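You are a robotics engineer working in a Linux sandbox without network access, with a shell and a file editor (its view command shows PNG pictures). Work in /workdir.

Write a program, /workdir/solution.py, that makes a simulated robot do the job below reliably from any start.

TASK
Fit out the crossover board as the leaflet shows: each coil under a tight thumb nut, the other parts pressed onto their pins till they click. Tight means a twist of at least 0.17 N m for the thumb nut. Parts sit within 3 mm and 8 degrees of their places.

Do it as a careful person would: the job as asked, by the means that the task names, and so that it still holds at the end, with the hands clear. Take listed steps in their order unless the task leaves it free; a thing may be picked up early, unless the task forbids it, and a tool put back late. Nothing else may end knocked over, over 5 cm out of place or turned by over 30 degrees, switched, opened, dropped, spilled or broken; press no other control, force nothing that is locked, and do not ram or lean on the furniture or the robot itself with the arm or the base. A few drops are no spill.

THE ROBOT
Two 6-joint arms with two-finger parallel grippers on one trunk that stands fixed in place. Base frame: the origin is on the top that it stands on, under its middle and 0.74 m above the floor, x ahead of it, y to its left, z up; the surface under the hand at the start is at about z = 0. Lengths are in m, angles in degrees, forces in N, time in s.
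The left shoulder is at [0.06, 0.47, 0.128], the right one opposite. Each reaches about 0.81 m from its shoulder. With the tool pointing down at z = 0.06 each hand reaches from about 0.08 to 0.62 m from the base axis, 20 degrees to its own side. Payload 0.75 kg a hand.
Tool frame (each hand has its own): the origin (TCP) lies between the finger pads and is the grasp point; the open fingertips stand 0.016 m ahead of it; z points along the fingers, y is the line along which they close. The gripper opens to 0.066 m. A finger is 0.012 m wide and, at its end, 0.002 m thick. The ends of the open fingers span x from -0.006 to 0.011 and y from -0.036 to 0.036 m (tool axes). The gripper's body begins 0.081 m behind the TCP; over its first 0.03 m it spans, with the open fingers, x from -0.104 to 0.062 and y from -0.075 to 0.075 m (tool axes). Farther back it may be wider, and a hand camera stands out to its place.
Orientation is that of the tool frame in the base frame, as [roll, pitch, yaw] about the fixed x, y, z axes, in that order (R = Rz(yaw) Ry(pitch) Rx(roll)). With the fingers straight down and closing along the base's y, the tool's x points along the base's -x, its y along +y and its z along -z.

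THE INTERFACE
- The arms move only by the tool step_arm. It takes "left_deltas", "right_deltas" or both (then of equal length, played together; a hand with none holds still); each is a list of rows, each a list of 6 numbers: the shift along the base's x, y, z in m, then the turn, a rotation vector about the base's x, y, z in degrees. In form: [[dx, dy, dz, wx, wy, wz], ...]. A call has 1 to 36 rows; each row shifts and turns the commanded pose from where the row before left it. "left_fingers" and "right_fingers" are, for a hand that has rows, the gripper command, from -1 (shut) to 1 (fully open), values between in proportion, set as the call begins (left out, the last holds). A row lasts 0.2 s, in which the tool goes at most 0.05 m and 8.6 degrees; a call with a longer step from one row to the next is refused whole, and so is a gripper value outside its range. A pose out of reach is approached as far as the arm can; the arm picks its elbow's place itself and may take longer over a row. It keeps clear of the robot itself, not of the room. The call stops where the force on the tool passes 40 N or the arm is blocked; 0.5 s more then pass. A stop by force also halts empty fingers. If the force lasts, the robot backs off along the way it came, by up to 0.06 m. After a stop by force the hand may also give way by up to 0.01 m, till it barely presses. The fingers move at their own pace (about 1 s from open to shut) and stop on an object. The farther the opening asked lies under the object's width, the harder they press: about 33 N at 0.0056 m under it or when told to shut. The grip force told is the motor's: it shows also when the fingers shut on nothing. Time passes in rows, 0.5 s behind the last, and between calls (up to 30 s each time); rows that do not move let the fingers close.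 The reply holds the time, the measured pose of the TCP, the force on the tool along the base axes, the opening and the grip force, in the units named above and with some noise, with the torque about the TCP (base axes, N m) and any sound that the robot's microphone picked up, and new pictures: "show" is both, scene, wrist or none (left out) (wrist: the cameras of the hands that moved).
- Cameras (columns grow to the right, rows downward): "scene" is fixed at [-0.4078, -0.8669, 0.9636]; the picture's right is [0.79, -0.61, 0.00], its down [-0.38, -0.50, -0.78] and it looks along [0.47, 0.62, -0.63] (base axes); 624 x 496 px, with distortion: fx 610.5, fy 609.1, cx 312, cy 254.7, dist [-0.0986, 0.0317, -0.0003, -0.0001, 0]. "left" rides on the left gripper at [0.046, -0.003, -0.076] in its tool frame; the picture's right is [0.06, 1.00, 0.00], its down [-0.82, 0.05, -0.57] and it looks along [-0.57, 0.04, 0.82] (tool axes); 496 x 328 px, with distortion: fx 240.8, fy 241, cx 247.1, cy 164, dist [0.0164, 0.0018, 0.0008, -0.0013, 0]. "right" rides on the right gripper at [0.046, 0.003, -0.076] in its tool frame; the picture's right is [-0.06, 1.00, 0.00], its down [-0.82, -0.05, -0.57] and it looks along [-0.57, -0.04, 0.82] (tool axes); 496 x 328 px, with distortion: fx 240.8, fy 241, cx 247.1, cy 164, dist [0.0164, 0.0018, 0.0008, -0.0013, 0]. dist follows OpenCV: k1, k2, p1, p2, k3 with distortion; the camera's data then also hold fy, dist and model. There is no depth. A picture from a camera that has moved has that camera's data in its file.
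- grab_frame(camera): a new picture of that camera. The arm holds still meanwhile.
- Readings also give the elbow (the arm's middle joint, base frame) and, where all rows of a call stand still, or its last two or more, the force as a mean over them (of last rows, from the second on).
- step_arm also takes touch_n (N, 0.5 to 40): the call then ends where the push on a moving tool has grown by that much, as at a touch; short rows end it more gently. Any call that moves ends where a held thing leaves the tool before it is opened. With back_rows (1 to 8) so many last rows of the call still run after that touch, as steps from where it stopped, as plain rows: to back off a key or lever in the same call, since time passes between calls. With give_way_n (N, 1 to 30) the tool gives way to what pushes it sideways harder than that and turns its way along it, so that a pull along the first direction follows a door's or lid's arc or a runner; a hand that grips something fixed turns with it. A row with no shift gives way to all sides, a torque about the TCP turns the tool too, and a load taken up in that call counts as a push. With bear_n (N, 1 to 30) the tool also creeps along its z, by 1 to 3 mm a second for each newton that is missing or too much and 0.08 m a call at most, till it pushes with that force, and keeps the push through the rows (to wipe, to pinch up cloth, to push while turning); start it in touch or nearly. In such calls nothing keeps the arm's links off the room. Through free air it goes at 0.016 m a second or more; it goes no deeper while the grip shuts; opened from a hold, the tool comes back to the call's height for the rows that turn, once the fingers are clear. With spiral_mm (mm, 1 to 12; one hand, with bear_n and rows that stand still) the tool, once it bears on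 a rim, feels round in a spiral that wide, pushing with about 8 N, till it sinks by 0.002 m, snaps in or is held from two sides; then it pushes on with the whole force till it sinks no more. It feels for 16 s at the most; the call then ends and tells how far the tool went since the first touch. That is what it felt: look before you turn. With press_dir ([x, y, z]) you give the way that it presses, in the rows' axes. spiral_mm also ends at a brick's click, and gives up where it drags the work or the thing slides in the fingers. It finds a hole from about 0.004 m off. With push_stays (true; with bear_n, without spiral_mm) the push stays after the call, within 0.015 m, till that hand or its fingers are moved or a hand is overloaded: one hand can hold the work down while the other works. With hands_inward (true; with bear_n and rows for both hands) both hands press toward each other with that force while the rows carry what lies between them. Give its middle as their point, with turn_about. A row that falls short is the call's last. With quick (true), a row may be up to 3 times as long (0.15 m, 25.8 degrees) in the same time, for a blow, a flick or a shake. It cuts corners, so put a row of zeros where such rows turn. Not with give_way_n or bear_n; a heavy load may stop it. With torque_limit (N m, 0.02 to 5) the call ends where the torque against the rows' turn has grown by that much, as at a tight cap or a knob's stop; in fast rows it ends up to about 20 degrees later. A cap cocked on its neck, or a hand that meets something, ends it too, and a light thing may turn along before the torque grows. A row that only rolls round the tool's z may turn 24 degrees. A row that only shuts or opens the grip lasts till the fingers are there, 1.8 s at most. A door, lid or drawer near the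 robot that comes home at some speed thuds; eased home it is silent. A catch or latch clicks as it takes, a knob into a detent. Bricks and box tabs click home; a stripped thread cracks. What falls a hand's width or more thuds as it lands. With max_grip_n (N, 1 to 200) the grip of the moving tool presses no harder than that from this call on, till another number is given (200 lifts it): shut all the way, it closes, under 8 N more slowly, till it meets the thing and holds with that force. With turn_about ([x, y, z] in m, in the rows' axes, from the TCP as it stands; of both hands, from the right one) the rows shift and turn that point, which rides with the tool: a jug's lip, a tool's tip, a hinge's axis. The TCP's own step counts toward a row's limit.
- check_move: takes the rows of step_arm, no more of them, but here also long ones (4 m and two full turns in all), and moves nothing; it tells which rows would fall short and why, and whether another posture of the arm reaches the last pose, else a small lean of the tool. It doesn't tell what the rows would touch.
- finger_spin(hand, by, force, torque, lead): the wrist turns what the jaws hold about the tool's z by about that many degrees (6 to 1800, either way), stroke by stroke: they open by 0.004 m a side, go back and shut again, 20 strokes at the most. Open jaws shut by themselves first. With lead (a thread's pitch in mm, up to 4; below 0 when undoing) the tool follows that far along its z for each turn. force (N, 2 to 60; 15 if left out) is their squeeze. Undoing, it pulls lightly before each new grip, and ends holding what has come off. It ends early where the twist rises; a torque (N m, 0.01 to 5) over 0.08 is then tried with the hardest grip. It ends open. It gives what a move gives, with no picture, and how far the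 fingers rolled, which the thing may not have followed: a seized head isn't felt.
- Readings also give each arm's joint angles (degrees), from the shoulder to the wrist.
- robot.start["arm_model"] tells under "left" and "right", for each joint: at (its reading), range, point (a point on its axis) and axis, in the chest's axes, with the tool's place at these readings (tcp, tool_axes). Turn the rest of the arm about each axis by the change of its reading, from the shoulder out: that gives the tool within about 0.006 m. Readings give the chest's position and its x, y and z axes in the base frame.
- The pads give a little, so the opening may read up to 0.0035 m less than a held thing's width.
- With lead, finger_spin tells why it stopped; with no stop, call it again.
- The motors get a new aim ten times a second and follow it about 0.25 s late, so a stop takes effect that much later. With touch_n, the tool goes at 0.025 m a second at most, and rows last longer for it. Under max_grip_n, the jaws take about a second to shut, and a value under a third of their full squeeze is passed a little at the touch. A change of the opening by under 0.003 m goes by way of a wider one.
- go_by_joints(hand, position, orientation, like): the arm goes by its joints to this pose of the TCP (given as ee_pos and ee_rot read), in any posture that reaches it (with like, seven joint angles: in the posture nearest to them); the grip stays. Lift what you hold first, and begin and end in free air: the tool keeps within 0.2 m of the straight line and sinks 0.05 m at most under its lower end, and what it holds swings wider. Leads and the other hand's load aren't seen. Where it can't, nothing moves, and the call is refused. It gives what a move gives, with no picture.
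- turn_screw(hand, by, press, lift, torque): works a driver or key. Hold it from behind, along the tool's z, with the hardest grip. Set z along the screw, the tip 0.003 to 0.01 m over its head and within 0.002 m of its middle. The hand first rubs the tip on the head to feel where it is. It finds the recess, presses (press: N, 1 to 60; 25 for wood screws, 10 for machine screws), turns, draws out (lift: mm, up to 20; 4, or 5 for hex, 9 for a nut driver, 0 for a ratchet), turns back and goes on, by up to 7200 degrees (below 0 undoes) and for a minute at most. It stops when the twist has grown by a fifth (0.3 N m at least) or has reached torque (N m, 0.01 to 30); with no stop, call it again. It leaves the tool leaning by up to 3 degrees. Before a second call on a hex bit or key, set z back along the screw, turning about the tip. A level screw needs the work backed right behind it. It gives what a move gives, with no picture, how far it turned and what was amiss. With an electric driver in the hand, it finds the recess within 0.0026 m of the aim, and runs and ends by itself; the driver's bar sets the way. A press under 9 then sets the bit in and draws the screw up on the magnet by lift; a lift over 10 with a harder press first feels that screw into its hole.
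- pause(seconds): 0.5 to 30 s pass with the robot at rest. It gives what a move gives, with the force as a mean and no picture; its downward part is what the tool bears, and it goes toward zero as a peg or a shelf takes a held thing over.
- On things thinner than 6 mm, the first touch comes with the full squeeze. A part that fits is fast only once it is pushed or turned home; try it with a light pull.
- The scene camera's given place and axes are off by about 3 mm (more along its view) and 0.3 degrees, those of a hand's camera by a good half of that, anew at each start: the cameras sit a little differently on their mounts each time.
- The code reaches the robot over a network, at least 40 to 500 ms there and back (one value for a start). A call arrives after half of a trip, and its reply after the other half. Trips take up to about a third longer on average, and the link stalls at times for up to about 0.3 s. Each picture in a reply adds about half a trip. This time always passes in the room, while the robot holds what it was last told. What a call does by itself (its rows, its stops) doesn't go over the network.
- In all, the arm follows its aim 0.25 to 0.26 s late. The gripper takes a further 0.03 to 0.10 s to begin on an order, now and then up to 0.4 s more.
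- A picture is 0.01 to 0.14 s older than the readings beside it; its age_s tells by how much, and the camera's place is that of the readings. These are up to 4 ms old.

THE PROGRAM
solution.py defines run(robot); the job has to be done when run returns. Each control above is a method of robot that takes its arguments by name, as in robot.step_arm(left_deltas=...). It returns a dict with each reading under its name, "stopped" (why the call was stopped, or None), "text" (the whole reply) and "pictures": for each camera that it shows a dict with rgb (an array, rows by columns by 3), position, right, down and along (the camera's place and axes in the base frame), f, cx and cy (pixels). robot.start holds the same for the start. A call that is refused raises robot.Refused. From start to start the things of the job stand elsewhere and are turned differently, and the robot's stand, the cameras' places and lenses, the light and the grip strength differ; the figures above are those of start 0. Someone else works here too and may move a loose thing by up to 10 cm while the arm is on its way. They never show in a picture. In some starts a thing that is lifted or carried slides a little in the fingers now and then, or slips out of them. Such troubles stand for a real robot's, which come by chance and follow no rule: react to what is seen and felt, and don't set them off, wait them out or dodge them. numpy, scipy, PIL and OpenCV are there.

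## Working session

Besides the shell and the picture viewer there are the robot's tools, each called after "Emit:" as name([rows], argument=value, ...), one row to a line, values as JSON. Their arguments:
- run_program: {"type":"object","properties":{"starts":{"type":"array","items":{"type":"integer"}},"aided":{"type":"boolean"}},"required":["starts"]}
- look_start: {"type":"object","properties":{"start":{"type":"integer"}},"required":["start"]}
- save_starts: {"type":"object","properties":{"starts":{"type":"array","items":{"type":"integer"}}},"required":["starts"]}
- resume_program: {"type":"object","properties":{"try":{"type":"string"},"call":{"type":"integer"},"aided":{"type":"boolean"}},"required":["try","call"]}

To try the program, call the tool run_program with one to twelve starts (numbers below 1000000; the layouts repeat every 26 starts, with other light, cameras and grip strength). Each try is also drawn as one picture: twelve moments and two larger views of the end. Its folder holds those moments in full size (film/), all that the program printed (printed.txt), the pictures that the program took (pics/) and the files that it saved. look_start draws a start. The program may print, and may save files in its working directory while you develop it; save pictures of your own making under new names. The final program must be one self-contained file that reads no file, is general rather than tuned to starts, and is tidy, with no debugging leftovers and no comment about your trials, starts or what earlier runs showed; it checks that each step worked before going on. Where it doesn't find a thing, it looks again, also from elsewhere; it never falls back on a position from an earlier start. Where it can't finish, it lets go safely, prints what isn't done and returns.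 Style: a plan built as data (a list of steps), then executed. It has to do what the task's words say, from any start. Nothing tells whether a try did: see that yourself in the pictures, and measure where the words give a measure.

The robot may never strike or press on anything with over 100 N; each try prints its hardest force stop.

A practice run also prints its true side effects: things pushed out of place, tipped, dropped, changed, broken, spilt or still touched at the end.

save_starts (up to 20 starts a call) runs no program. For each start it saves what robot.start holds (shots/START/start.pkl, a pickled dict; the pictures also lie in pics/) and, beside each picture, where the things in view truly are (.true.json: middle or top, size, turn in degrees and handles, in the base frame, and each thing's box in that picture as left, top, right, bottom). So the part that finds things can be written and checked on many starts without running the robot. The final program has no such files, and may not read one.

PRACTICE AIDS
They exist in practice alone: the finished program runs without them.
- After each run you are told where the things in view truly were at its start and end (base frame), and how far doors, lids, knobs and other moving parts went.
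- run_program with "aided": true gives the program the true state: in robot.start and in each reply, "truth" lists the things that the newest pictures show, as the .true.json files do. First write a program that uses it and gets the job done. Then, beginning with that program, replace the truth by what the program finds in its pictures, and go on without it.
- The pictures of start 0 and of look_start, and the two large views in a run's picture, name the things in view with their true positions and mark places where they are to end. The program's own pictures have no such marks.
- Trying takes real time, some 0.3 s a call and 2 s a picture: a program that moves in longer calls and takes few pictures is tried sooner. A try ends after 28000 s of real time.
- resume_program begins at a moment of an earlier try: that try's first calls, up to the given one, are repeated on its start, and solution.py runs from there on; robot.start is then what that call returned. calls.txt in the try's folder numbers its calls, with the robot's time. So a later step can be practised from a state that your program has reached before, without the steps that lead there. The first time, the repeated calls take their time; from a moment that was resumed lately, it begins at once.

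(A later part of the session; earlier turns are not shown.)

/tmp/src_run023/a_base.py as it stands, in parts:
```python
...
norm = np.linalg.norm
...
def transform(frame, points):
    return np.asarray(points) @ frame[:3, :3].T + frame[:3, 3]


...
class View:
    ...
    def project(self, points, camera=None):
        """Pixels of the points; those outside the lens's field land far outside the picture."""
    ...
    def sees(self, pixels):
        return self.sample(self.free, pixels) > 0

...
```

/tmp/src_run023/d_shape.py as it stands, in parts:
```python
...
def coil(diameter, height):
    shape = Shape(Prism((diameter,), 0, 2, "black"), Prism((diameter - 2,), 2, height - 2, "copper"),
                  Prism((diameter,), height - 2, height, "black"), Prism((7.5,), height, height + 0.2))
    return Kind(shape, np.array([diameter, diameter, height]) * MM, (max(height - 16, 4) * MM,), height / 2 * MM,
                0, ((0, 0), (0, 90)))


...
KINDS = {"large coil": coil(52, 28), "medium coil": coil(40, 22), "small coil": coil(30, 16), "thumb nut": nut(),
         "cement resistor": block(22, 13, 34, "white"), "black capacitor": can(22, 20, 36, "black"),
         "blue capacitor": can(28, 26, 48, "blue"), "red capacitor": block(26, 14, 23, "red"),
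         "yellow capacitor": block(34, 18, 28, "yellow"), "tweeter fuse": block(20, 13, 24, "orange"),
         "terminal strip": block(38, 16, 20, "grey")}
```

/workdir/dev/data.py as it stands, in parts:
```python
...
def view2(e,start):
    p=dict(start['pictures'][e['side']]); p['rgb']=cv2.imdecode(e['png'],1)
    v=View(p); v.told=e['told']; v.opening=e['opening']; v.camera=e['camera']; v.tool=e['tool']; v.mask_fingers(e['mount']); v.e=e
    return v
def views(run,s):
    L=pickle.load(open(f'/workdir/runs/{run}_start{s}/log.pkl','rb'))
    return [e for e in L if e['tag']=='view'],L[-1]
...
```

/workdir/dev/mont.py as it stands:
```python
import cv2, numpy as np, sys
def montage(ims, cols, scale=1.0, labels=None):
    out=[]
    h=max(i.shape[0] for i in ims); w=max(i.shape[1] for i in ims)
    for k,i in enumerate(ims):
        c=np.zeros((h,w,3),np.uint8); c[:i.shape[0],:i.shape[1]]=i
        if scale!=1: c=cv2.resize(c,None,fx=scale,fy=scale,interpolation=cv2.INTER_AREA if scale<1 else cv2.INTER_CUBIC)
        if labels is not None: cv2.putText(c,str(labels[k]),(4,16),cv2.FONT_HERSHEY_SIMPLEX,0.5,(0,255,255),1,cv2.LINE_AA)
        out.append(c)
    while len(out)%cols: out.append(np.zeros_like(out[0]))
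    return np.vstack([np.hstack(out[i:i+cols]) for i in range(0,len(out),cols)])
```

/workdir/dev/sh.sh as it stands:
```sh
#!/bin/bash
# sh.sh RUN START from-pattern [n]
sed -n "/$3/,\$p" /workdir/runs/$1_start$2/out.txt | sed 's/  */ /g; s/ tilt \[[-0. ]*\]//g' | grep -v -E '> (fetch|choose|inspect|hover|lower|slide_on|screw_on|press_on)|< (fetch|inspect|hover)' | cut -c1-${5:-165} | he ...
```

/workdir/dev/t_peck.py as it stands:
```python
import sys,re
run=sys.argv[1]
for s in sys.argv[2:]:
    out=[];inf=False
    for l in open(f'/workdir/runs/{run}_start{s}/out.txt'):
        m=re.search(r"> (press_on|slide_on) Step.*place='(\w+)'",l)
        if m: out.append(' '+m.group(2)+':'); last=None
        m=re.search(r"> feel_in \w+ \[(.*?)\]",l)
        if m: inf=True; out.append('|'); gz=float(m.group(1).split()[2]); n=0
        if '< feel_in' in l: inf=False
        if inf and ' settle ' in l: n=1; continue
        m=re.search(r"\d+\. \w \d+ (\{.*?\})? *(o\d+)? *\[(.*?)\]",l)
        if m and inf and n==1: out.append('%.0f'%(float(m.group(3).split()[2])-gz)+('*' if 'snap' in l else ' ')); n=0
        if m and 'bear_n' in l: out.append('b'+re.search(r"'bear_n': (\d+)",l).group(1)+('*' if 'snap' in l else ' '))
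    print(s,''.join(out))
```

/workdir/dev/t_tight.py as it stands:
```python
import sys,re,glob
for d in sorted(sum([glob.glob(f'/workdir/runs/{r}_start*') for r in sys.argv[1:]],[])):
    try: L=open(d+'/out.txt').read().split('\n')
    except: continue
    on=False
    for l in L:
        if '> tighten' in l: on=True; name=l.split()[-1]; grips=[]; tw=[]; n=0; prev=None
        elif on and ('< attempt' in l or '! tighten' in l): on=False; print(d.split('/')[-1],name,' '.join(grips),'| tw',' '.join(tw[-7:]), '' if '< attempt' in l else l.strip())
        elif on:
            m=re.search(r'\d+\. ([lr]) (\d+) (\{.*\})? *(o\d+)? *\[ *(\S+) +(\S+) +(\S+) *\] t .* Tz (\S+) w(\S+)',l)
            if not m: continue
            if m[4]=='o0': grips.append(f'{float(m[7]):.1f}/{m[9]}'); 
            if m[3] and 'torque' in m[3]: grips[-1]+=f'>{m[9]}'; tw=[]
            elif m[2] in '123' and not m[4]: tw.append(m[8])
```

```bash
cd /workdir; python3 dev/t_tight.py 025; python3 dev/t_peck.py 025 45 50 33 40 28 31;  dev/sh.sh 025 45 "press on the cement resistor at R2" 60 170 | grep -v "look [0-9]" | sed '/press on the black/,$d'
```

```text
025_start28 L1 74.5/23.1>23.1 74.6/23.8>23.8 72.3/23.8>23.8 74.3/23.2>23.2 73.2/23.7>23.7 71.8/23.4>23.4 71.4/23.6>23.5 69.3/23.6>23.6 70.1/23.5>23.3 | tw 0.47 0.47 0.47 
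025_start28 L2 70.6/23.3>23.3 70.3/23.6>23.6 69.8/23.9>23.9 69.4/23.2>23.2 67.0/23.9>23.9 64.7/23.3>23.3 64.5/23.7>23.7 62.6/23.9>23.4 63.3/23.2>23.3 | tw 0.32 0.32 0.47 
025_start28 L3 64.4/23.3>23.3 64.4/23.5>23.4 62.1/23.8>23.8 61.0/23.6>23.8 61.4/23.3>23.2 60.7/23.7>23.7 60.5/23.9>23.9 58.5/23.3>23.3 57.3/24.2>24.2 | tw 0.16 0.05 0.24 0.27 0.38 0.4 
025_start31 L1 76.5/24.1>24.1 75.5/23.8>23.8 74.4/23.3>23.3 73.3/23.8>23.5 72.4/24.4>24.4 71.2/23.7>23.7 71.5/23.4>23.4 70.7/24.2>23.3 70.2/23.8>24.0 69.8/23.8>23.5 69.9/23.6>23.6 | tw 0.32 0.35 0.24 0.28 
025_start31 L2 68.4/24.1>24.1 70.8/23.6>23.6 66.5/23.5>23.4 68.4/24.0>24.0 65.4/23.8>23.7 66.2/23.2>23.1 65.6/23.9>23.9 66.0/24.2>24.0 62.0/23.2>23.4 62.5/23.9>23.6 62.8/23.9>23.6 63.2/24.1>23.4 | tw 0.31 0.3 0.3 0.2 
025_start31 L3 63.8/24.1>24.0 63.1/23.9>23.9 61.7/23.4>23.4 63.4/23.8>23.2 62.1/23.8>23.3 59.8/23.8>23.7 58.0/24.3>24.3 59.0/23.7>23.8 57.1/23.8>23.6 58.0/23.8>23.6 | tw 0.07 0.21 0.26 0.35 0.37 
025_start33 L1 77.0/23.4>23.4 76.1/24.0>23.7 74.8/23.9>23.9 72.0/23.7>23.5 73.5/23.6>23.3 70.9/24.1>23.9 71.2/23.8>23.8 70.5/23.6>23.2 70.3/24.0>23.3 67.9/24.1>23.7 69.2/23.7>24.2 | tw 0.24 0.19 0.06 0.07 0.33 0.36 
025_start33 L2 69.1/23.7>23.7 70.5/23.6>23.3 67.8/24.1>24.1 67.5/24.1>24.1 67.5/23.0>23.0 65.6/24.0>24.0 65.4/24.0>24.0 64.6/23.3>23.4 62.3/23.8>23.4 64.3/24.0>23.5 64.6/23.8>23.4 | tw 0.25 0.28 0.38 
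025_start33 L3 64.8/24.1>24.1 63.1/23.2>23.2 62.6/23.8>23.4 59.7/23.8>23.2 60.4/23.7>22.9 61.0/23.9>23.9 60.3/24.3>24.2 57.5/23.1>23.1 55.6/23.5>23.8 56.3/23.7>23.4 57.6/24.0>23.6 | tw 0.09 0.17 0.28 0.28 0.23 0.24 0.09 
025_start40 L1 75.1/23.9>23.9 75.6/23.3>23.3 72.9/23.7>23.3 74.0/23.8>23.8 73.0/23.0>23.3 72.4/23.4>23.5 70.0/24.0>24.0 70.0/23.4>23.3 68.4/23.9>23.2 | tw 0.29 0.34 0.4 
025_start40 L2 70.4/23.2>23.1 69.0/23.9>23.9 68.1/23.3>23.3 67.4/23.5>23.6 68.1/23.8>23.8 67.3/23.4>23.4 65.9/23.4>23.4 64.1/23.5>23.5 64.5/23.6>23.0 | tw 0.24 0.33 0.4 0.44 
025_start40 L3 63.8/23.2>23.2 65.5/23.7>23.7 63.9/23.5>23.5 62.8/23.3>23.2 60.5/23.7>23.7 60.3/23.2>23.2 58.9/23.6>23.6 59.0/23.9>23.5 56.6/23.5>23.6 57.4/23.8>23.8 | tw 0.21 0.23 0.3 0.35 0.38 
025_start45 L1 75.4/23.5>23.2 74.9/24.0>24.0 74.7/23.7>23.7 73.6/23.4>23.4 73.2/23.9>23.7 72.0/24.2>24.2 71.3/23.1>23.0 70.2/23.6>23.4 69.5/23.3>23.7 | tw 0.27 0.21 0.14 0.05 0.18 0.31 0.37 
025_start45 L2 70.7/23.3>23.4 69.3/24.0>24.0 69.8/24.1>24.1 69.4/23.3>23.3 67.9/24.2>23.5 66.1/24.0>24.0 65.7/23.4>23.5 65.0/23.6>23.4 64.0/23.6>23.6 63.8/23.1>23.2 63.6/23.6>23.5 | tw 0.3 0.3 0.18 0.14 
025_start45 L3 64.3/23.3>23.3 63.6/23.8>23.5 62.9/24.1>24.1 61.2/23.9>23.7 60.2/23.3>23.3 59.3/23.7>23.2 60.1/24.0>23.2 59.9/23.9>23.3 56.5/23.9>23.0 58.0/23.5>23.5 | tw 0.3 0.29 0.16 0.16 0.27 
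025_start50 L1 74.5/24.0>24.0 74.8/23.7>23.7 74.4/23.3>23.3 75.7/23.5>23.1 72.9/24.0>24.0 72.2/23.8>23.8 71.1/23.3>23.5 69.9/23.4>23.4 68.8/23.0>23.4 | tw 0.24 0.36 0.39 0.49 
025_start50 L2 69.2/24.0>23.8 70.1/23.8>23.8 68.6/23.4>23.4 68.4/23.3>23.2 66.6/23.6>23.5 65.2/23.4>23.4 65.1/23.7>23.6 64.5/23.3>23.3 63.0/24.0>23.3 | tw 0.17 0.31 0.39 0.43 
025_start50 L3 64.4/23.7>23.7 64.4/23.1>23.1 63.7/23.7>23.6 61.9/23.8>23.8 62.0/23.8>23.5 59.5/23.5>23.4 59.2/23.9>23.9 58.4/23.8>23.5 57.9/23.3>23.0 | tw 0.19 0.36 0.47 0.37 
45 |-2 |-0 |-1 |-1 |-1 |-0 |2*|0*|6 6 |1 b8*|6 6 |1 b8 b12 b16*|1*|1 b8*|0*|1*|1*
50 |-1 |1 |-1 |-0 |-2 |-2 |1*|0*|1 b8*|0*|1*|0*|0*|-0*|0 b8*
33 |-1 |-1 |-0 |-1 |-0 |-1 |1*|-0*|6 6 |1*|7 7 |6 1 b8*|-0*|6 0*|1*|0*|1*
40 |-2 |-2 |-2 |-1 |1 |-2 |1*|3*|6 6 |1 b8*|5 5 |-1 b8*|1*|1 b8*|6 1*|-0*|1*
28 |-1 |4 -1 |-0 |-0 |-2 |-2 |1 b8*|-0*|6 6 |1 b8*|6 6 |-0*|0*|0 b8*|-1*|0 b8*|1*
31 |-1 |-1 |-1 |-0 |-1 |1 |0*|1*|0 b8*|-0 b8*|1 b8*|-1*|-0*|1 b8*|-1*
1247.5 > attempt press on the cement resistor at R2
1247.5 move right cost 25.8 lean -30 w25 relay [212. 49.9 22. ] yaw 91.1 cpu 2.0
1259.9 467. r 36 o66 [ 277.1 -159.4 116.5] t [24.8 1.9] h161.6 F 4.4 9.3 -0.1 Tz -0.2 w65.4 0.0 
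1266.5 468. r 28 o66 [ -5.9 -79.6 93.3] t [11.5 26. ] h-113.8 F -0.7 3.5 0.6 Tz -0.07 w65.4 0.0 
1266.5 find_at 1.00 [ -0.8 -73.6 0.1] yaw 3.8 moved [1.2 0.6 0.1]
1266.5 > grip G(right w25 c13.8) cement resistor@[ -0.8 -73.6 0.1] yaw 3.8
1269.7 470. r 8 o36 [ -3.8 -80. 55.9] t [13.1 25.4] h-117.0 F 0.4 -0.2 -0.5 Tz 0.11 w35.5 0.0 
1269.7 settle [-0.7 -0.7 -0.4 0.1 0. 0.2] -> [-0.7 -0.7 -0.4 0.1 0. 0.2] 0
1272.8 471. r 11 [ -5.6 -80.1 23.1] t [13. 25.5] h-116.8 F -0.5 1.0 0.2 Tz -0.08 w35.5 0.1 
1274.6 472. r 5 [ -4.6 -80.1 22.9] t [13. 25.4] h-116.9 F -1.8 2.3 -1.6 Tz -0.08 w35.5 0.0 
1274.6 settle [ 1.2 -0.6 0. 0.1 0.2 -0.1] -> [ 0.2 -0.6 0.2 0.2 0.1 0. ] 1
1276.1 473. r 1 o0 [ -4.7 -80.2 22.9] t [13.1 25.4] h-117.0 F 0.1 -0.1 -0.2 Tz 0.11 w24.3 25.4 
1278.6 474. r 8 [ -4.9 -81.6 50.1] t [13. 25.1] h-116.9 F 0.3 -2.4 -3.8 Tz 0.15 w24.3 25.4 
1278.6 > set_down right [212. 49.9 22. ] yaw 91.1
1287.1 475. r 36 [ 253.8 -110.4 118.8] t [12.7 1.8] h108.7 F -3.4 -7.8 -2.4 Tz 0.08 w24.3 25.1 
1295.1 476. r 36 [219.9 45.7 118.4] t [-24.8 13.9] h-29.4 F -7.4 -13.5 -3.0 Tz -0.11 w24.3 24.7 
1297.2 477. r 6 [220.6 45.7 70.4] t [-24.8 13.9] h-29.4 F 0.1 -0.7 -1.7 Tz -0.1 w24.3 25.1 
1297.2 print 189 [ 0.4 -0.2 -0.1 -0.2 0.1 0. ]
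1300.1 479. r 7 [217.7 46.3 52.3] t [-24.8 14.4] h-29.5 F 3.6 8.1 -0.5 Tz 0.11 w24.3 24.9 
1302.2 480. r 6 [217.7 46.4 46. ] t [-24.8 14.5] h-29.5 F 3.9 6.4 1.9 Tz 0.17 w24.3 25.4 
1302.2 > release right
1304.0 481. r 5 o35 [217.9 46.8 46.1] t [-24.7 14.6] h-29.5 F 1.8 3.3 -1.7 Tz -0.02 w35.4 0.0 
1306.9 482. r 10 [217.7 46.5 117.1] t [-24.7 14.4] h-29.4 F 2.6 7.5 1.6 Tz 0.08 w35.4 0.1 
1306.9 move right cost 0.9 lean 0 w13 last cpu 0.1
1316.2 483. r 36 o66 [209.8 52.1 114.9] t [-0.1 -0.7] h91.0 F 2.6 11.3 0.9 Tz 0.01 w66.2 0.1 
1316.2 find_at 0.98 [211.4 51.2 22.1] yaw 87.7 moved [0.4 0.8 0.1]
1316.2 > grip G(right w13 c0.7) cement resistor@[211.4 51.2 22.1] yaw 87.7
1319.3 485. r 8 o24 [211.8 53.6 82.9] t [-0.2 0. ] h87.9 F -3.0 -11.5 -4.0 Tz 0.0 w24.2 0.1 
1321.2 486. r 5 [212.5 53.9 81.2] t [0.1 0.1] h87.6 F 1.6 4.2 -1.2 Tz 0.03 w24.2 0.0 
1321.2 settle [-0.3 -0.4 -3.1 -0. -0.2 -0.2] -> [-1. -0.7 -1.4 -0.1 0.1 0.1] 1
1324.3 487. r 11 [211.8 52.8 48.3] t [-0.1 -0.1] h87.5 F 0.2 1.9 0.5 Tz -0.01 w24.2 0.0 
1324.3 settle [-0.3 0.4 -1.2 0.1 -0.1 0.2] -> [-0.3 0.4 -1.2 0.1 -0.1 0.2] 0
1325.6 488. r 1 o0 [211.5 53.2 48.4] t [0. 0.] h87.6 F -0.7 -2.1 -0.2 Tz -0.02 w12.2 24.7 
1328.0 489. r 8 [211. 53. 79.1] t [-0.1 0.1] h87.6 F 0.2 -2.0 -1.3 Tz -0.01 w12.2 25.1 
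1331.5 490. r 12 [318.1 -72.1 72.8] t [-0.1 -0.3] h90.4 F -0.4 -1.8 -0.9 Tz 0.02 w12.2 24.8 
1331.5 print 130 [ 0.6 -0.2 -0.1 0.1 0.1 0.1]
1331.5 > feel_in right [316.8 -71. 48.4] yaw -89.6 tilt [ 0.2 -0.1] ((0, 0, 0), (0, 0, 0), (0.0015, 0.0000, 0), (-0.0013, 0.0007, 0), (0.0009, -0.0012, 0), (-0.0003, 0.00
1334.3 492. r 7 [315.5 -69.5 57.6] t [ 0. -0.1] h90.4 F 1.3 1.1 -1.8 Tz -0.01 w12.2 24.8 
1336.4 493. r 5 [318.3 -71.4 56.7] t [0.2 0.1] h90.3 F 3.7 5.7 -1.7 Tz -0.04 w12.2 25.2 
1338.3 494. r 5 [316.5 -70.9 59.5] t [ 0.2 -0. ] h90.4 F 1.6 3.0 0.1 Tz 0.04 w12.2 24.7 
1338.3 settle [ 1.4 -1.5 0.8 0.1 -0.1 -0. ] -> [ 0.4 -0.1 -1.1 -0. 0.1 -0. ] 2
1340.6 495. r 7 [316.7 -71.1 48.6] t [0.2 0.1] h90.4 F 2.2 1.9 -0.4 Tz 0.01 w12.2 24.4 ['heard: snap']
1340.6 < feel_in True
1340.6 > leave_on right [317.1 -73.1 22. ] yaw 90.5 R2
1340.6 > release right
1342.5 496. r 5 o23 [316.5 -70.9 48.7] t [0.1 0.2] h90.4 F 0.6 1.5 -1.0 Tz 0.02 w23.0 0.1 
1345.4 497. r 10 [316.7 -70.5 116.7] t [0.2 0.2] h90.5 F 1.2 4.1 -1.2 Tz -0.02 w23.0 0.0 
1348.1 498. r 7 o66 [317.6 -72.2 118.1] t [-0.1 -0.1] h90.5 F -4.6 -7.5 -3.7 Tz 0.0 w65.5 0.1 
1348.1 find_at 0.88 [316.7 -72.6 22. ] yaw 96.4 moved [-0.5 0.5 0. ]
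1353.7 500. r 17 o66 [317. -70.6 119.1] t [0.3 0. ] h20.4 F 0.4 -0.3 -0.2 Tz -0.02 w65.5 0.0 
1353.7 find_at 0.93 [316.6 -73.1 22.1] yaw 96.1 moved [-0.5 0. 0.1]
1353.7 find_at 0.97 [316.6 -73.4 22.1] yaw 94.2 moved [-0.5 -0.3 0.1]
1353.7 < attempt True
```

```bash
cd /workdir; for s in 28 31; do dev/sh.sh 025 $s "the held thing left" 150 170 | sed '/< attempt/,$d' | grep -E '!|>|<|find|found|TRUTH|move |heard' | grep -v settle; echo; done;  dev/sh.sh 025 45 "slide on the thumb nut at L1" 200 170 | sed '/< attempt/,$d' | grep -E '!|>|<|find|found|TRUTH|move |heard| o0 ' | grep -v settle
```

```text
 232.8 ! grip stopped in row 8 (left hand): the held thing left the tool; the commanded pose is now the measured one
 232.8 ! fetch stopped in row 8 (left hand): the held thing left the tool; the commanded pose is now the measured one
 232.8 ! slide_on stopped in row 8 (left hand): the held thing left the tool; the commanded pose is now the measured one
 232.8 > recover
 235.1 > lose large coil@[258.2 -0.1 21.6] yaw -15.5 [258.8 0.3 50.4]
 257.7 found large coil@[254.2 -0.7 21.5] yaw 2.1
 260.3 > examine large coil@[254.2 -0.7 21.5] yaw 2.1
 289.1 find_fallen 4 [253.7 0.3 22. ] yaw -98.3 tumbles 0
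 289.1 TRUTH [0.253, -0.001, 0.036] 68.0 0
 289.1 move left cost 0.1 lean 0 w52 last cpu 0.4
 307.9 find_at 0.98 [253.8 -0.4 21.8] yaw -98.0 moved [ 0.1 -0.7 -0.2]
 307.9 > grip G(left w52 c0.1) large coil@[253.8 -0.4 21.8] yaw -98.0
 322.4 > feel_in left [362.8 108.7 89.2] yaw 135.2 tilt [0.1 0.2] ((0, 0, 0), (0, 0, 0), (0.0015, 0.0000, 0), (-0.0013, 0.0007, 0), (0.0009, -0.0012, 0), (-0.0003, 0.0015
 329.1 < feel_in True
 332.2 > leave_on left [362.3 108.8 22. ] yaw -90.0 L1
 332.2 > release left
 338.8 find_at 0.95 [360.5 110.8 22. ] yaw -90.1 moved [-1.8 2. 0. ]
 344.0 find_at 0.96 [362. 111. 21.9] yaw -89.0 moved [-0.3 2.2 -0.1]
 344.0 find_at 0.98 [362.6 110.8 22.1] yaw -90.4 moved [0.3 2. 0.1]

 437.3 ! hover stopped in row 8 (left hand): the held thing left the tool; the commanded pose is now the measured one
 437.3 ! set_down stopped in row 8 (left hand): the held thing left the tool; the commanded pose is now the measured one
 437.3 ! fetch stopped in row 8 (left hand): the held thing left the tool; the commanded pose is now the measured one
 437.3 ! slide_on stopped in row 8 (left hand): the held thing left the tool; the commanded pose is now the measured one
 437.3 > recover
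 439.1 > lose small coil@[533.9 321.7 -0.7] yaw 0.9 [488.4 273.3 84.8]
 463.5 found small coil@[478.8 300.5 -0.5] yaw 0.9
 466.3 > examine small coil@[478.8 300.5 -0.5] yaw 0.9
 492.8 find_fallen 4 [479. 299.9 0. ] yaw 151.5 tumbles 0
 492.8 TRUTH [0.481, 0.299, 0.008] 75.0 180
 492.8 move left cost 10.3 lean 0 w30 relay [256.7 0.3 22. ] yaw 119.8 cpu 1.7
 502.7 find_at 1.00 [478.7 299.4 -0. ] yaw 156.0 moved [-0.3 -0.5 -0. ]
 502.7 > grip G(left w30 c0.0) small coil@[478.7 299.4 -0. ] yaw 156.0
 511.5 > set_down left [256.7 0.3 22. ] yaw 119.8
 520.6 > release left
 525.1 move right cost 0.1 lean 0 w30 last cpu 0.5
 534.6 find_at 0.99 [256.6 -1.4 21.9] yaw 116.7 moved [-0.4 -0.6 -0.1]
 534.6 > grip G(right w30 c0.0) small coil@[256.6 -1.4 21.9] yaw 116.7
 546.8 > feel_in right [361.1 -31.5 68.6] yaw -135.3 tilt [-0. 0.2] ((0, 0, 0), (0, 0, 0), (0.0015, 0.0000, 0), (-0.0013, 0.0007, 0), (0.0009, -0.0012, 0), (-0.0003, 0.00
 555.1 < feel_in True
 557.6 > leave_on right [360.6 -32.1 22. ] yaw 89.8 L3
 557.6 > release right
 564.8 find_at 0.89 [361.4 -31.1 22. ] yaw 87.7 moved [ 0.9 1.1 -0. ]
 569.7 find_at 0.89 [361.1 -31.2 22. ] yaw 90.4 moved [ 0.6 0.9 -0. ]
 569.7 find_at 0.88 [360.8 -30.7 22. ] yaw 91.4 moved [ 0.2 1.4 -0. ]

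 311.5 > attempt slide on the thumb nut at L1
 311.5 move left cost 1.3 lean -0 w25 last cpu 0.9
 321.0 find_at 1.00 [274.4 468.2 -0. ] yaw 0.7 moved [0.9 2.6 0. ]
 321.0 > grip G(left w25 c1.2) thumb nut@[274.4 468.2 -0. ] yaw 0.7
 330.1 125. l 1 o0 [274.5 467.1 19.9] t [-0.1 -0.2] h0.5 F -0.3 -0.4 -0.1 Tz 0.0 w0.1 19.1 
 331.6 ! grip the fingers did not get hold of it
 331.6 ! fetch the fingers did not get hold of it
 331.6 ! slide_on the fingers did not get hold of it
 331.6 > recover
 337.1 > examine thumb nut@[274.4 468.2 -0. ] yaw 0.7
 362.5 find_fallen 4 None
 362.5 move left cost 1.7 lean -0 w25 last cpu 0.5
 375.9 find_at 1.00 [224.4 399.6 0.1] yaw -3.0 moved [ 0.9 1.4 -0. ]
 375.9 > grip G(left w25 c1.7) thumb nut@[224.4 399.6 0.1] yaw -3.0
 384.8 143. l 1 o0 [224.7 399. 20.5] t [0. 0.] h-25.5 F -4.4 2.2 0.4 Tz -0.04 w23.2 24.5 
 391.1 > feel_in left [314.6 158.9 79.1] yaw 128.1 tilt [ 0.3 -0.1] ((0, 0, 0), (0, 0, 0), (0.0015, 0.0000, 0), (-0.0013, 0.0007, 0), (0.0009, -0.0012, 0), (-0.0003, 0.00
 396.4 < feel_in True
 398.2 > leave_on left [315. 158.9 56. ] yaw -29.5 L1
 398.2 > release left
 405.0 find_at 1.00 [314.8 158.8 56.1] yaw -27.1 moved [-0.2 -0.1 0.1]
```

```bash
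cd /workdir/dev; cat > t_coil.py <<'E'
from data import *
ims=[]
for run,s in (('025',31),('023',25)):
    V,end=views(run,s); k=KINDS['small coil']; rows={0:[],180:[]}
    for e in V:
        t=next((t for t in e['truth'] or [] if t['name']=='small coil'),None)
        f=next((p[1] for p in e['parts'] if p[0]=='small coil'),None)
        if t is None or f is None or e['load']: continue
        v=view2(e,end['start'])
        if norm(v.camera[:3,3]-f[:3,3])<0.21 and v.sees(v.project(transform(f,k.shape.points))).all() and f[2,3]<0.01 and norm(np.array(t['centre'][:2])-f[:2,3])<0.01:
            c=transform(f,k.shape.middle); p=v.project(c); half=v.lens[0,0]/((c-v.camera[:3,3])@v.camera[:3,2])*0.026; z=100/half
            im=cv2.warpAffine(v.rgb,np.array([[z,0,100-z*p[0]],[0,z,100-z*p[1]]]),(200,200),flags=cv2.INTER_CUBIC)
            im=np.ascontiguousarray((np.clip(im/255,0,1)**0.6*255).astype(np.uint8)[...,::-1]); cv2.putText(im,f"{s} tilt {t.get('tilt')}",(2,14),0,0.5,(0,255,255),1)
            rows[180 if (t.get('tilt') or 0)>90 else 0].append(im)
    ims+=rows[0][:1]+rows[180][:4]
cv2.imwrite('/tmp/coil.png',np.vstack([np.hstack(ims[:5]),np.hstack(ims[5:10])]))
E
python3 t_coil.py
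```

```text
(no output)
```

View /tmp/coil.png

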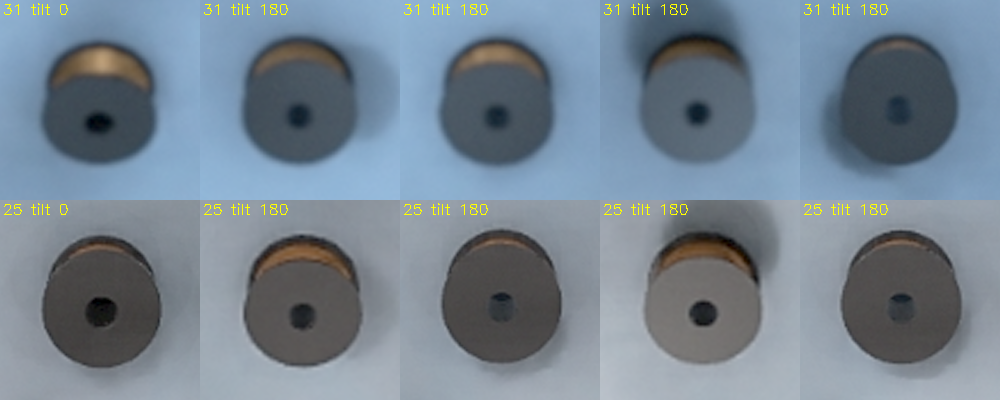

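```bash
cd /workdir; wc -l src/*.py; cat dev/build.sh; awk 'length>120 {print FILENAME": "FNR": "length}' src/*.py
```

```text
  240 src/a_base.py
  101 src/b_board.py
  222 src/c_arm.py
  164 src/d_shape.py
  191 src/e_find.py
  103 src/f_bench.py
  147 src/g_plan.py
  428 src/h_job.py
 1596 total
#!/bin/bash
# build.sh final | dev [extra.py]
cd /workdir
if [ "$1" = final ]; then cat src/[a-z]_*.py > solution.py; else
 (cat src/[a-z]_*.py; echo; [ -n "$2" ] && cat $2; echo "_QUIET={'travel','look_from','is_free','look_round','loose_parts','identify','route','make_way','can_reach','home'}"; cat dev/trace.py) > solution.py; fi
python3 -m py_compile solution.py && wc -l solution.py
src/a_base.py: 5: 121
src/d_shape.py: 12: 121
src/d_shape.py: 141: 121
src/e_find.py: 166: 126
src/f_bench.py: 90: 125
src/g_plan.py: 114: 122
src/h_job.py: 36: 125
src/h_job.py: 241: 121
```

```bash
cd /workdir; cat src/a_base.py src/b_board.py
```

```text
"""Fits out the crossover board: coils, thumb nuts, then the plug-in parts, in the leaflet's order.

Each arm first calibrates itself on the board's white print. Parts are found by fitting their
shapes to the edges in the hand cameras' pictures, and are seated by feel. One that falls is looked
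for, stood up again and brought back. Poses are 4 x 4 matrices in the base frame, lengths are in m and angles in radians.
"""
from contextlib import suppress
from dataclasses import dataclass
from functools import cache, cached_property, partial
from itertools import islice, product

import cv2
import numpy as np
from scipy.optimize import least_squares
from scipy.spatial.transform import Rotation

MM = 0.001
DEG = np.pi / 180
UP = np.array([0.0, 0.0, 1.0])
inv = np.linalg.inv
norm = np.linalg.norm


# ---------------------------------------------------------------- geometry

def pose(position=(0, 0, 0), turn=(0, 0, 0)):
    """The pose with this position and rotation vector."""
    matrix = np.eye(4)
    matrix[:3, :3] = cv2.Rodrigues(np.asarray(turn, float))[0]
    matrix[:3, 3] = position
    return matrix


def standing(x, y, z, yaw):
    return pose((x, y, z), (0, 0, yaw))


def moved(frame, shift=(0, 0, 0), turn=(0, 0, 0)):
    """The frame shifted, and turned about its own origin, in the outer axes."""
    result = pose(turn=turn) @ frame
    result[:3, 3] = frame[:3, 3] + shift
    return result


def raised(frame, height):
    return moved(frame, height * UP)


def difference(goal, frame):
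    """The shift and the turn that take the frame to the goal, as six numbers."""
    turn = Rotation.from_matrix(goal[:3, :3] @ frame[:3, :3].T).as_rotvec()
    return np.r_[goal[:3, 3] - frame[:3, 3], turn]


def transform(frame, points):
    return np.asarray(points) @ frame[:3, :3].T + frame[:3, 3]


def yaw_of(frame):
    return np.arctan2(frame[1, 0], frame[0, 0])


def wrapped(angle, period=2 * np.pi):
    return (angle + period / 2) % period - period / 2


def unit(vectors):
    return vectors / np.maximum(norm(vectors, axis=-1, keepdims=True), 1e-12)


def pointing_down(position, heading, lean=0.0):
    """A tool pose with the fingers down and the camera looking toward the heading.

    A positive lean swings the fingertips toward the heading.
    """
    return pose(position, (0, 0, heading)) @ pose(turn=(0, np.pi - lean, 0))


def heading_of(tool):
    return np.arctan2(-tool[0, 1], tool[1, 1])


def lean_of(tool):
    return np.arctan2(-tool[2, 0], -tool[2, 2])


def levelled(frame):
    """The frame, tilted by the least that makes one of its axes vertical."""
    axis = frame[:3, abs(frame[2, :3]).argmax()]
    normal = np.cross(axis * np.sign(axis[2]), UP)
    return moved(frame, turn=unit(normal) * np.arcsin(norm(normal)))


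def tumbles(frame):
    """The quarter turns from upright: 0, 1 on its side, or 2 upside down."""
    return round(np.arccos(np.clip(frame[2, 2], -1, 1)) / (90 * DEG))


def fit_pose(residuals, start, spread, scale, rounds=3):
    """Robust Gauss-Newton on a small parameter vector whose prior is zero, with this spread.

    Returns the parameters and their covariance.
    """
    values = np.array(start, float)
    for _ in range(rounds):
        errors = residuals(values)
        slopes = np.stack([(residuals(values + step) - errors) / 1e-5 for step in np.eye(len(values)) * 1e-5], 1)
        weights = 1 / (1 + (errors / scale) ** 2)
        information = slopes.T @ (slopes * weights[:, None]) + np.diag(1 / spread ** 2)
        values -= np.linalg.solve(information, slopes.T @ (weights * errors) + values / spread ** 2)
    return values, inv(information)


# ---------------------------------------------------------------- pictures

# One finger in the tool frame (mm), its y counted from the pad: three straight edges, and two
# convex pieces that cover its outline.
FINGER_EDGES = np.array([[(8.78, 0.29, 17.88), (15.84, 18.84, -20.0)],
                         [(8.78, 0.29, 17.88), (-0.98, -0.18, 16.65)],
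                         [(-0.98, -0.18, 16.65), (-17.99, 4.57, -30.0)]]) * MM
FINGER_PIECES = [np.array(piece) * MM for piece in (
    [(8.8, 0.3, 17.9), (-1, -0.2, 16.6), (-33, 8.6, -71), (21.2, 33, -49), (21, 3.8, -39), (-20, 30, -71)],
    [(28.3, 3.5, -46), (28.3, 24, -45.5), (27, 34, -50), (-33, 8.6, -71), (-30, 45, -71), (28, 45, -71),
     (21, 4, -60)])]


def on_finger(points, side, opening):
    return (points + (0, opening / 2, 0)) * (1, side, 1)


class View:
    """A picture with its lens and the best known pose of its camera."""

    def __init__(self, picture):
        self.rgb = np.asarray(picture["rgb"], np.float32)
        self.smooth = cv2.GaussianBlur(self.rgb, (0, 0), 0.7)
        self.lens = np.array([[picture["f"], 0, picture["cx"]], [0, picture["fy"], picture["cy"]], [0, 0, 1.0]])
        self.distortion = np.array(picture["dist"], float)
        axes = np.array([picture["right"], picture["down"], picture["along"]]).T
        self.told = pose(picture["position"], Rotation.from_matrix(axes).as_rotvec())
        self.camera = self.told
        self.free = np.ones(self.rgb.shape[:2], np.uint8)
        self.tool = None
        self.opening = None

    @cached_property
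    def slopes(self):
        """The slopes of the three colours' logarithms to the right, then downward."""
        logarithm = np.log(self.smooth + 25)
        slopes = [cv2.Sobel(logarithm, cv2.CV_32F, *order, scale=1 / 8) for order in ((1, 0), (0, 1))]
        return np.concatenate(slopes, 2) * self.free[..., None]

    @cached_property
    def tints(self):
        """Each pixel's redness, blueness and brightness against the table's, as logarithms."""
        red, green, blue = np.moveaxis(np.log(self.smooth + 10), 2, 0)
        tints = np.dstack([red - green, blue - green, (red + green + blue) / 3])
        table = tints[(self.free > 0) & (blue > np.maximum(red + 0.03, green)) & (green > 4.2)]
        return tints - (np.median(table, 0) if len(table) > 500 else np.float32((-0.15, 0.12, 4.9)))

    def project(self, points, camera=None):
        """Pixels of the points; those outside the lens's field land far outside the picture."""
        camera = self.camera if camera is None else camera
        local = (np.asarray(points) - camera[:3, 3]) @ camera[:3, :3]
        depth = np.maximum(local[..., 2], 1e-3)
        x, y = local[..., 0] / depth, local[..., 1] / depth
        k1, k2, p1, p2, k3 = self.distortion
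        r = np.minimum(x * x + y * y, 2.0)
        gain = 1 + r * (k1 + r * (k2 + r * k3))
        u = x * gain + 2 * p1 * np.clip(x * y, -1, 1) + p2 * (r + 2 * np.minimum(x * x, 2))
        v = y * gain + 2 * p2 * np.clip(x * y, -1, 1) + p1 * (r + 2 * np.minimum(y * y, 2))
        return np.stack([u, v], -1) * self.lens.diagonal()[:2] + self.lens[:2, 2]

    def on_plane(self, pixels, height):
        """Where the rays through these pixels meet the level plane at this height."""
        flat = cv2.undistortPoints(np.reshape(pixels, (-1, 1, 2)).astype(float), self.lens, self.distortion)[:, 0]
        rays = np.c_[flat, np.ones(len(flat))] @ self.camera[:3, :3].T
        return self.camera[:3, 3] + rays * ((height - self.camera[2, 3]) / np.minimum(rays[:, 2:], -1e-3))

    def sample(self, image, pixels):
        """The image's values at the pixels, zero outside it."""
        flat = np.clip(np.reshape(pixels, (-1, 2)), -9, 9999).astype(np.float32)
        padded = np.zeros((-(-max(len(flat), 1) // 512) * 512, 2), np.float32)
        padded[:len(flat)] = flat
        values = cv2.remap(image, padded.reshape(-1, 512, 2), None, cv2.INTER_LINEAR)
        return values.reshape(len(padded), -1)[:len(flat)].reshape(np.shape(pixels)[:-1] + image.shape[2:])

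    def sees(self, pixels):
        return self.sample(self.free, pixels) > 0

    def normals(self, points, tangents, camera=None):
        """Pixels of points on an edge, and the edge's unit normals in the picture."""
        pixels = self.project(points, camera)
        along = unit(self.project(points + 1e-4 * tangents, camera) - pixels)
        return pixels, np.stack([along[..., 1], -along[..., 0]], -1)

    def mask(self, pixels):
        """Leaves out what lies within the pixels' hull."""
        hull = cv2.convexHull(np.round(pixels).astype(np.int32))
        cv2.fillConvexPoly(self.free, hull, 0)
        cv2.polylines(self.free, [hull], True, 0, 6)

    def mask_fingers(self, mount):
        self.free[:] = 0
        self.free[3:-3, 3:-3] = 1
        for side, piece in product((-1, 1), FINGER_PIECES):
            self.mask(self.project(on_finger(piece, side, self.opening), mount))


def peaks(strength, offsets):
    """For each row of strengths: the offset of its highest peak, the peak's index, and whether it is one."""
    rows = np.arange(len(strength))
    best = np.clip(strength.argmax(1), 1, len(offsets) - 2)
    before, at, after = strength[rows, best - 1], strength[rows, best], strength[rows, best + 1]
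    fraction = 0.5 * (before - after) / np.minimum(before - 2 * at + after, -1e-6)
    return offsets[best] + np.clip(fraction, -1, 1) * (offsets[1] - offsets[0]), best, (at >= before) & (at >= after)


def find_mount(views, told_mount):
    """The camera's true pose on the gripper, from the open fingers' edges in several pictures."""
    view = views[0]
    grey = np.mean([v.smooth.mean(2) for v in views], 0).astype(np.float32)
    points, tangents = [], []
    for side, ((start, end), count, low, high, outward) in product((-1, 1), zip(
            FINGER_EDGES, (14, 5, 16), (0.08, 0.25, 0.08), (0.7, 0.75, 0.9), (1, -1, -1))):
        points.append(on_finger(start + np.linspace(low, high, count)[:, None] * (end - start), side, view.opening))
        tangents.append(np.tile(unit(end - start) * (1, side, 1) * outward * side, (count, 1)))
    points, tangents = np.vstack(points), np.vstack(tangents)
    change = np.zeros(6)
    for reach in (22, 14, 8, 4, 2):
        pixels, normals = view.normals(points, tangents, moved(told_mount, change[:3], change[3:]))
        offsets = np.arange(-reach, reach + 0.1, 0.25)
        line = pixels[:, None] + offsets[:, None] * normals[:, None]
        outside, inside = (view.sample(grey, line + d * normals[:, None]) for d in (0.75, -0.75))
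        offset, _, good = peaks((outside - inside) * (inside > 0), offsets)
        found = pixels + offset[:, None] * normals
        change, _ = fit_pose(
            lambda c: ((view.project(points, moved(told_mount, c[:3], c[3:])) - found) * normals).sum(1)[good],
            change, np.array([5 * MM] * 3 + [0.3 * DEG] * 3), reach / 5)
    return moved(told_mount, change[:3], change[3:])


# ---------------------------------------------------------------- the board

BOARD_SIZE = np.array([0.300, 0.170])
BOARD_TOP = 0.022
# The white outlines, in mm from the board's middle: x, y and a radius or a length and a width.
PRINT = {"L1": (-108, 42, 28.1), "L2": (-32, 42, 22.05), "L3": (32, 42, 17.05),
         "R1": (80, 42, 25.2, 16.15), "R2": (124, 42, 25.2, 16.15),
         "C1": (-115, -20, 31.25, 31.15), "C2": (-62, -20, 25.15, 25.15), "C3": (-5, -20, 37.1, 21.15),
         "C4": (52, -20, 29.15, 17.15), "F1": (110, -20, 23.2, 16.15),
         "IN": (-75, -66, 41.15, 19.3), "OUT": (75, -66, 41.15, 19.3)}


def print_lines(step=2.0):
    """Points along the white outlines and their tangents, in the board's frame."""
    points, tangents = [], []
    for x, y, *size in PRINT.values():
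        if len(size) == 1:
            angles = np.arange(0, 2 * np.pi, step / size[0])
            points.append((x, y) + size[0] * np.c_[np.cos(angles), np.sin(angles)])
            tangents.append(np.c_[-np.sin(angles), np.cos(angles)])
            continue
        for across in np.array([(1, 0), (0, 1), (-1, 0), (0, -1)]):
            along = across[::-1]
            half = abs(along @ size) / 2 - 2
            run = np.linspace(-half, half, int(2 * half / step) + 1)
            points.append((x, y) + across * size / 2 + run[:, None] * along)
            tangents.append(np.tile(along, (len(run), 1)))
    return np.pad(np.vstack(points) * MM, ((0, 0), (0, 1))), np.pad(np.vstack(tangents), ((0, 0), (0, 1)))


PRINT_POINTS, PRINT_TANGENTS = print_lines()


def search_board(view, guess, reach, yaws, cell):
    """The board's pose within a reach and some yaws of the guess, by its green face and its white print."""
    red, green, blue = np.moveaxis(view.smooth, 2, 0)
    is_green = np.clip(((green - np.maximum(red, blue)) / (green + 10) - 0.08) * 12, -1, 1) * view.free
    lines = np.minimum(cv2.morphologyEx(view.smooth.min(2), cv2.MORPH_TOPHAT, np.ones((7, 7), np.uint8)), 40) / 40
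    lines = (lines - cv2.GaussianBlur(lines, (0, 0), 4)) * view.free
    margin, steps = round(0.016 / cell), round(reach / cell)
    half = np.round(BOARD_SIZE / 2 / cell).astype(int) + margin
    face = -np.ones(2 * half[::-1] + 1, np.float32)
    face[margin:-margin, margin:-margin] = 1
    drawn = np.zeros_like(face)
    spots = np.round(PRINT_POINTS[:, :2] / cell).astype(int) + half
    drawn[spots[:, 1], spots[:, 0]] = 1
    drawn = cv2.GaussianBlur(drawn, (0, 0), 1.0)
    xs, ys = (np.arange(-n - steps, n + steps + 1) * cell for n in half)
    grid = np.stack([*np.meshgrid(xs, ys), np.zeros((len(ys), len(xs)))], -1)
    best = (-np.inf, None)
    for yaw in yaws:
        frame = guess @ standing(0, 0, 0, yaw)
        pixels = view.project(transform(frame, grid))
        score = (cv2.matchTemplate(view.sample(is_green, pixels), face / face.size, cv2.TM_CCORR)
                 + cv2.matchTemplate(view.sample(lines, pixels), drawn / drawn.sum(), cv2.TM_CCORR))
        _, top, _, (column, row) = cv2.minMaxLoc(score)
        if top > best[0]:
            best = (top, frame @ pose(((column - steps) * cell, (row - steps) * cell, 0)))
    return best[1]


def fit_print(view, board, spread, hidden=None, reaches=(5, 4, 3, 2, 1.5)):
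    """The camera's pose that lays the board's print on the picture's white lines.

    Returns that pose, how many points of the print agree with it, and its covariance.
    """
    points = transform(board, PRINT_POINTS)
    tangents = PRINT_TANGENTS @ board[:3, :3].T
    shown = view.sees(view.project(points)) if hidden is None else view.sees(view.project(points)) & ~hidden(points)
    points, tangents = points[shown], tangents[shown]
    white = np.ascontiguousarray(view.smooth.min(2))
    change, agreeing, covariance = np.zeros(6), 0, np.diag(spread ** 2)
    for reach in reaches if len(points) else ():
        pixels, normals = view.normals(points, tangents, moved(view.camera, change[:3], change[3:]))
        offsets = np.arange(-reach, reach + 0.1, 0.5)
        line = pixels[:, None] + offsets[:, None] * normals[:, None]
        left, middle, right = (view.sample(white, line + d * normals[:, None]) for d in (-3, 0, 3))
        offset, best, good = peaks((2 * middle - left - right) * (np.minimum(left, right) > 0), offsets)
        good &= (middle - np.maximum(left, right))[np.arange(len(best)), best] > 15
        found = pixels + offset[:, None] * normals

        def errors(c):
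            return ((view.project(points, moved(view.camera, c[:3], c[3:])) - found) * normals).sum(1)[good]

        change, covariance = fit_pose(errors, change, spread, reach / 4)
        agreeing = int((abs(errors(change)) < 0.5).sum())
    return moved(view.camera, change[:3], change[3:]), agreeing, covariance


def sight_board(view, guess):
    """The camera's pose in the board's frame, though its given tilt be some degrees off, or None."""
    given = view.camera
    for pitch, roll in sorted(product((0, -3, 3, -6, 6), (0, -4, 4)), key=norm):
        view.camera = given @ pose(turn=(pitch * DEG, roll * DEG, 0))
        board = search_board(view, guess, 0.06, np.arange(-12, 12.1, 1.5) * DEG, 2 * MM)
        camera, agreeing, _ = fit_print(view, board, np.array([0.02] * 3 + [0.1] * 3), reaches=(7, 6, 5, 4, 3, 2, 1.5))
        if agreeing > max(120, 0.65 * view.sees(view.project(transform(board, PRINT_POINTS), camera)).sum()):
            return inv(board) @ camera
    return None
```

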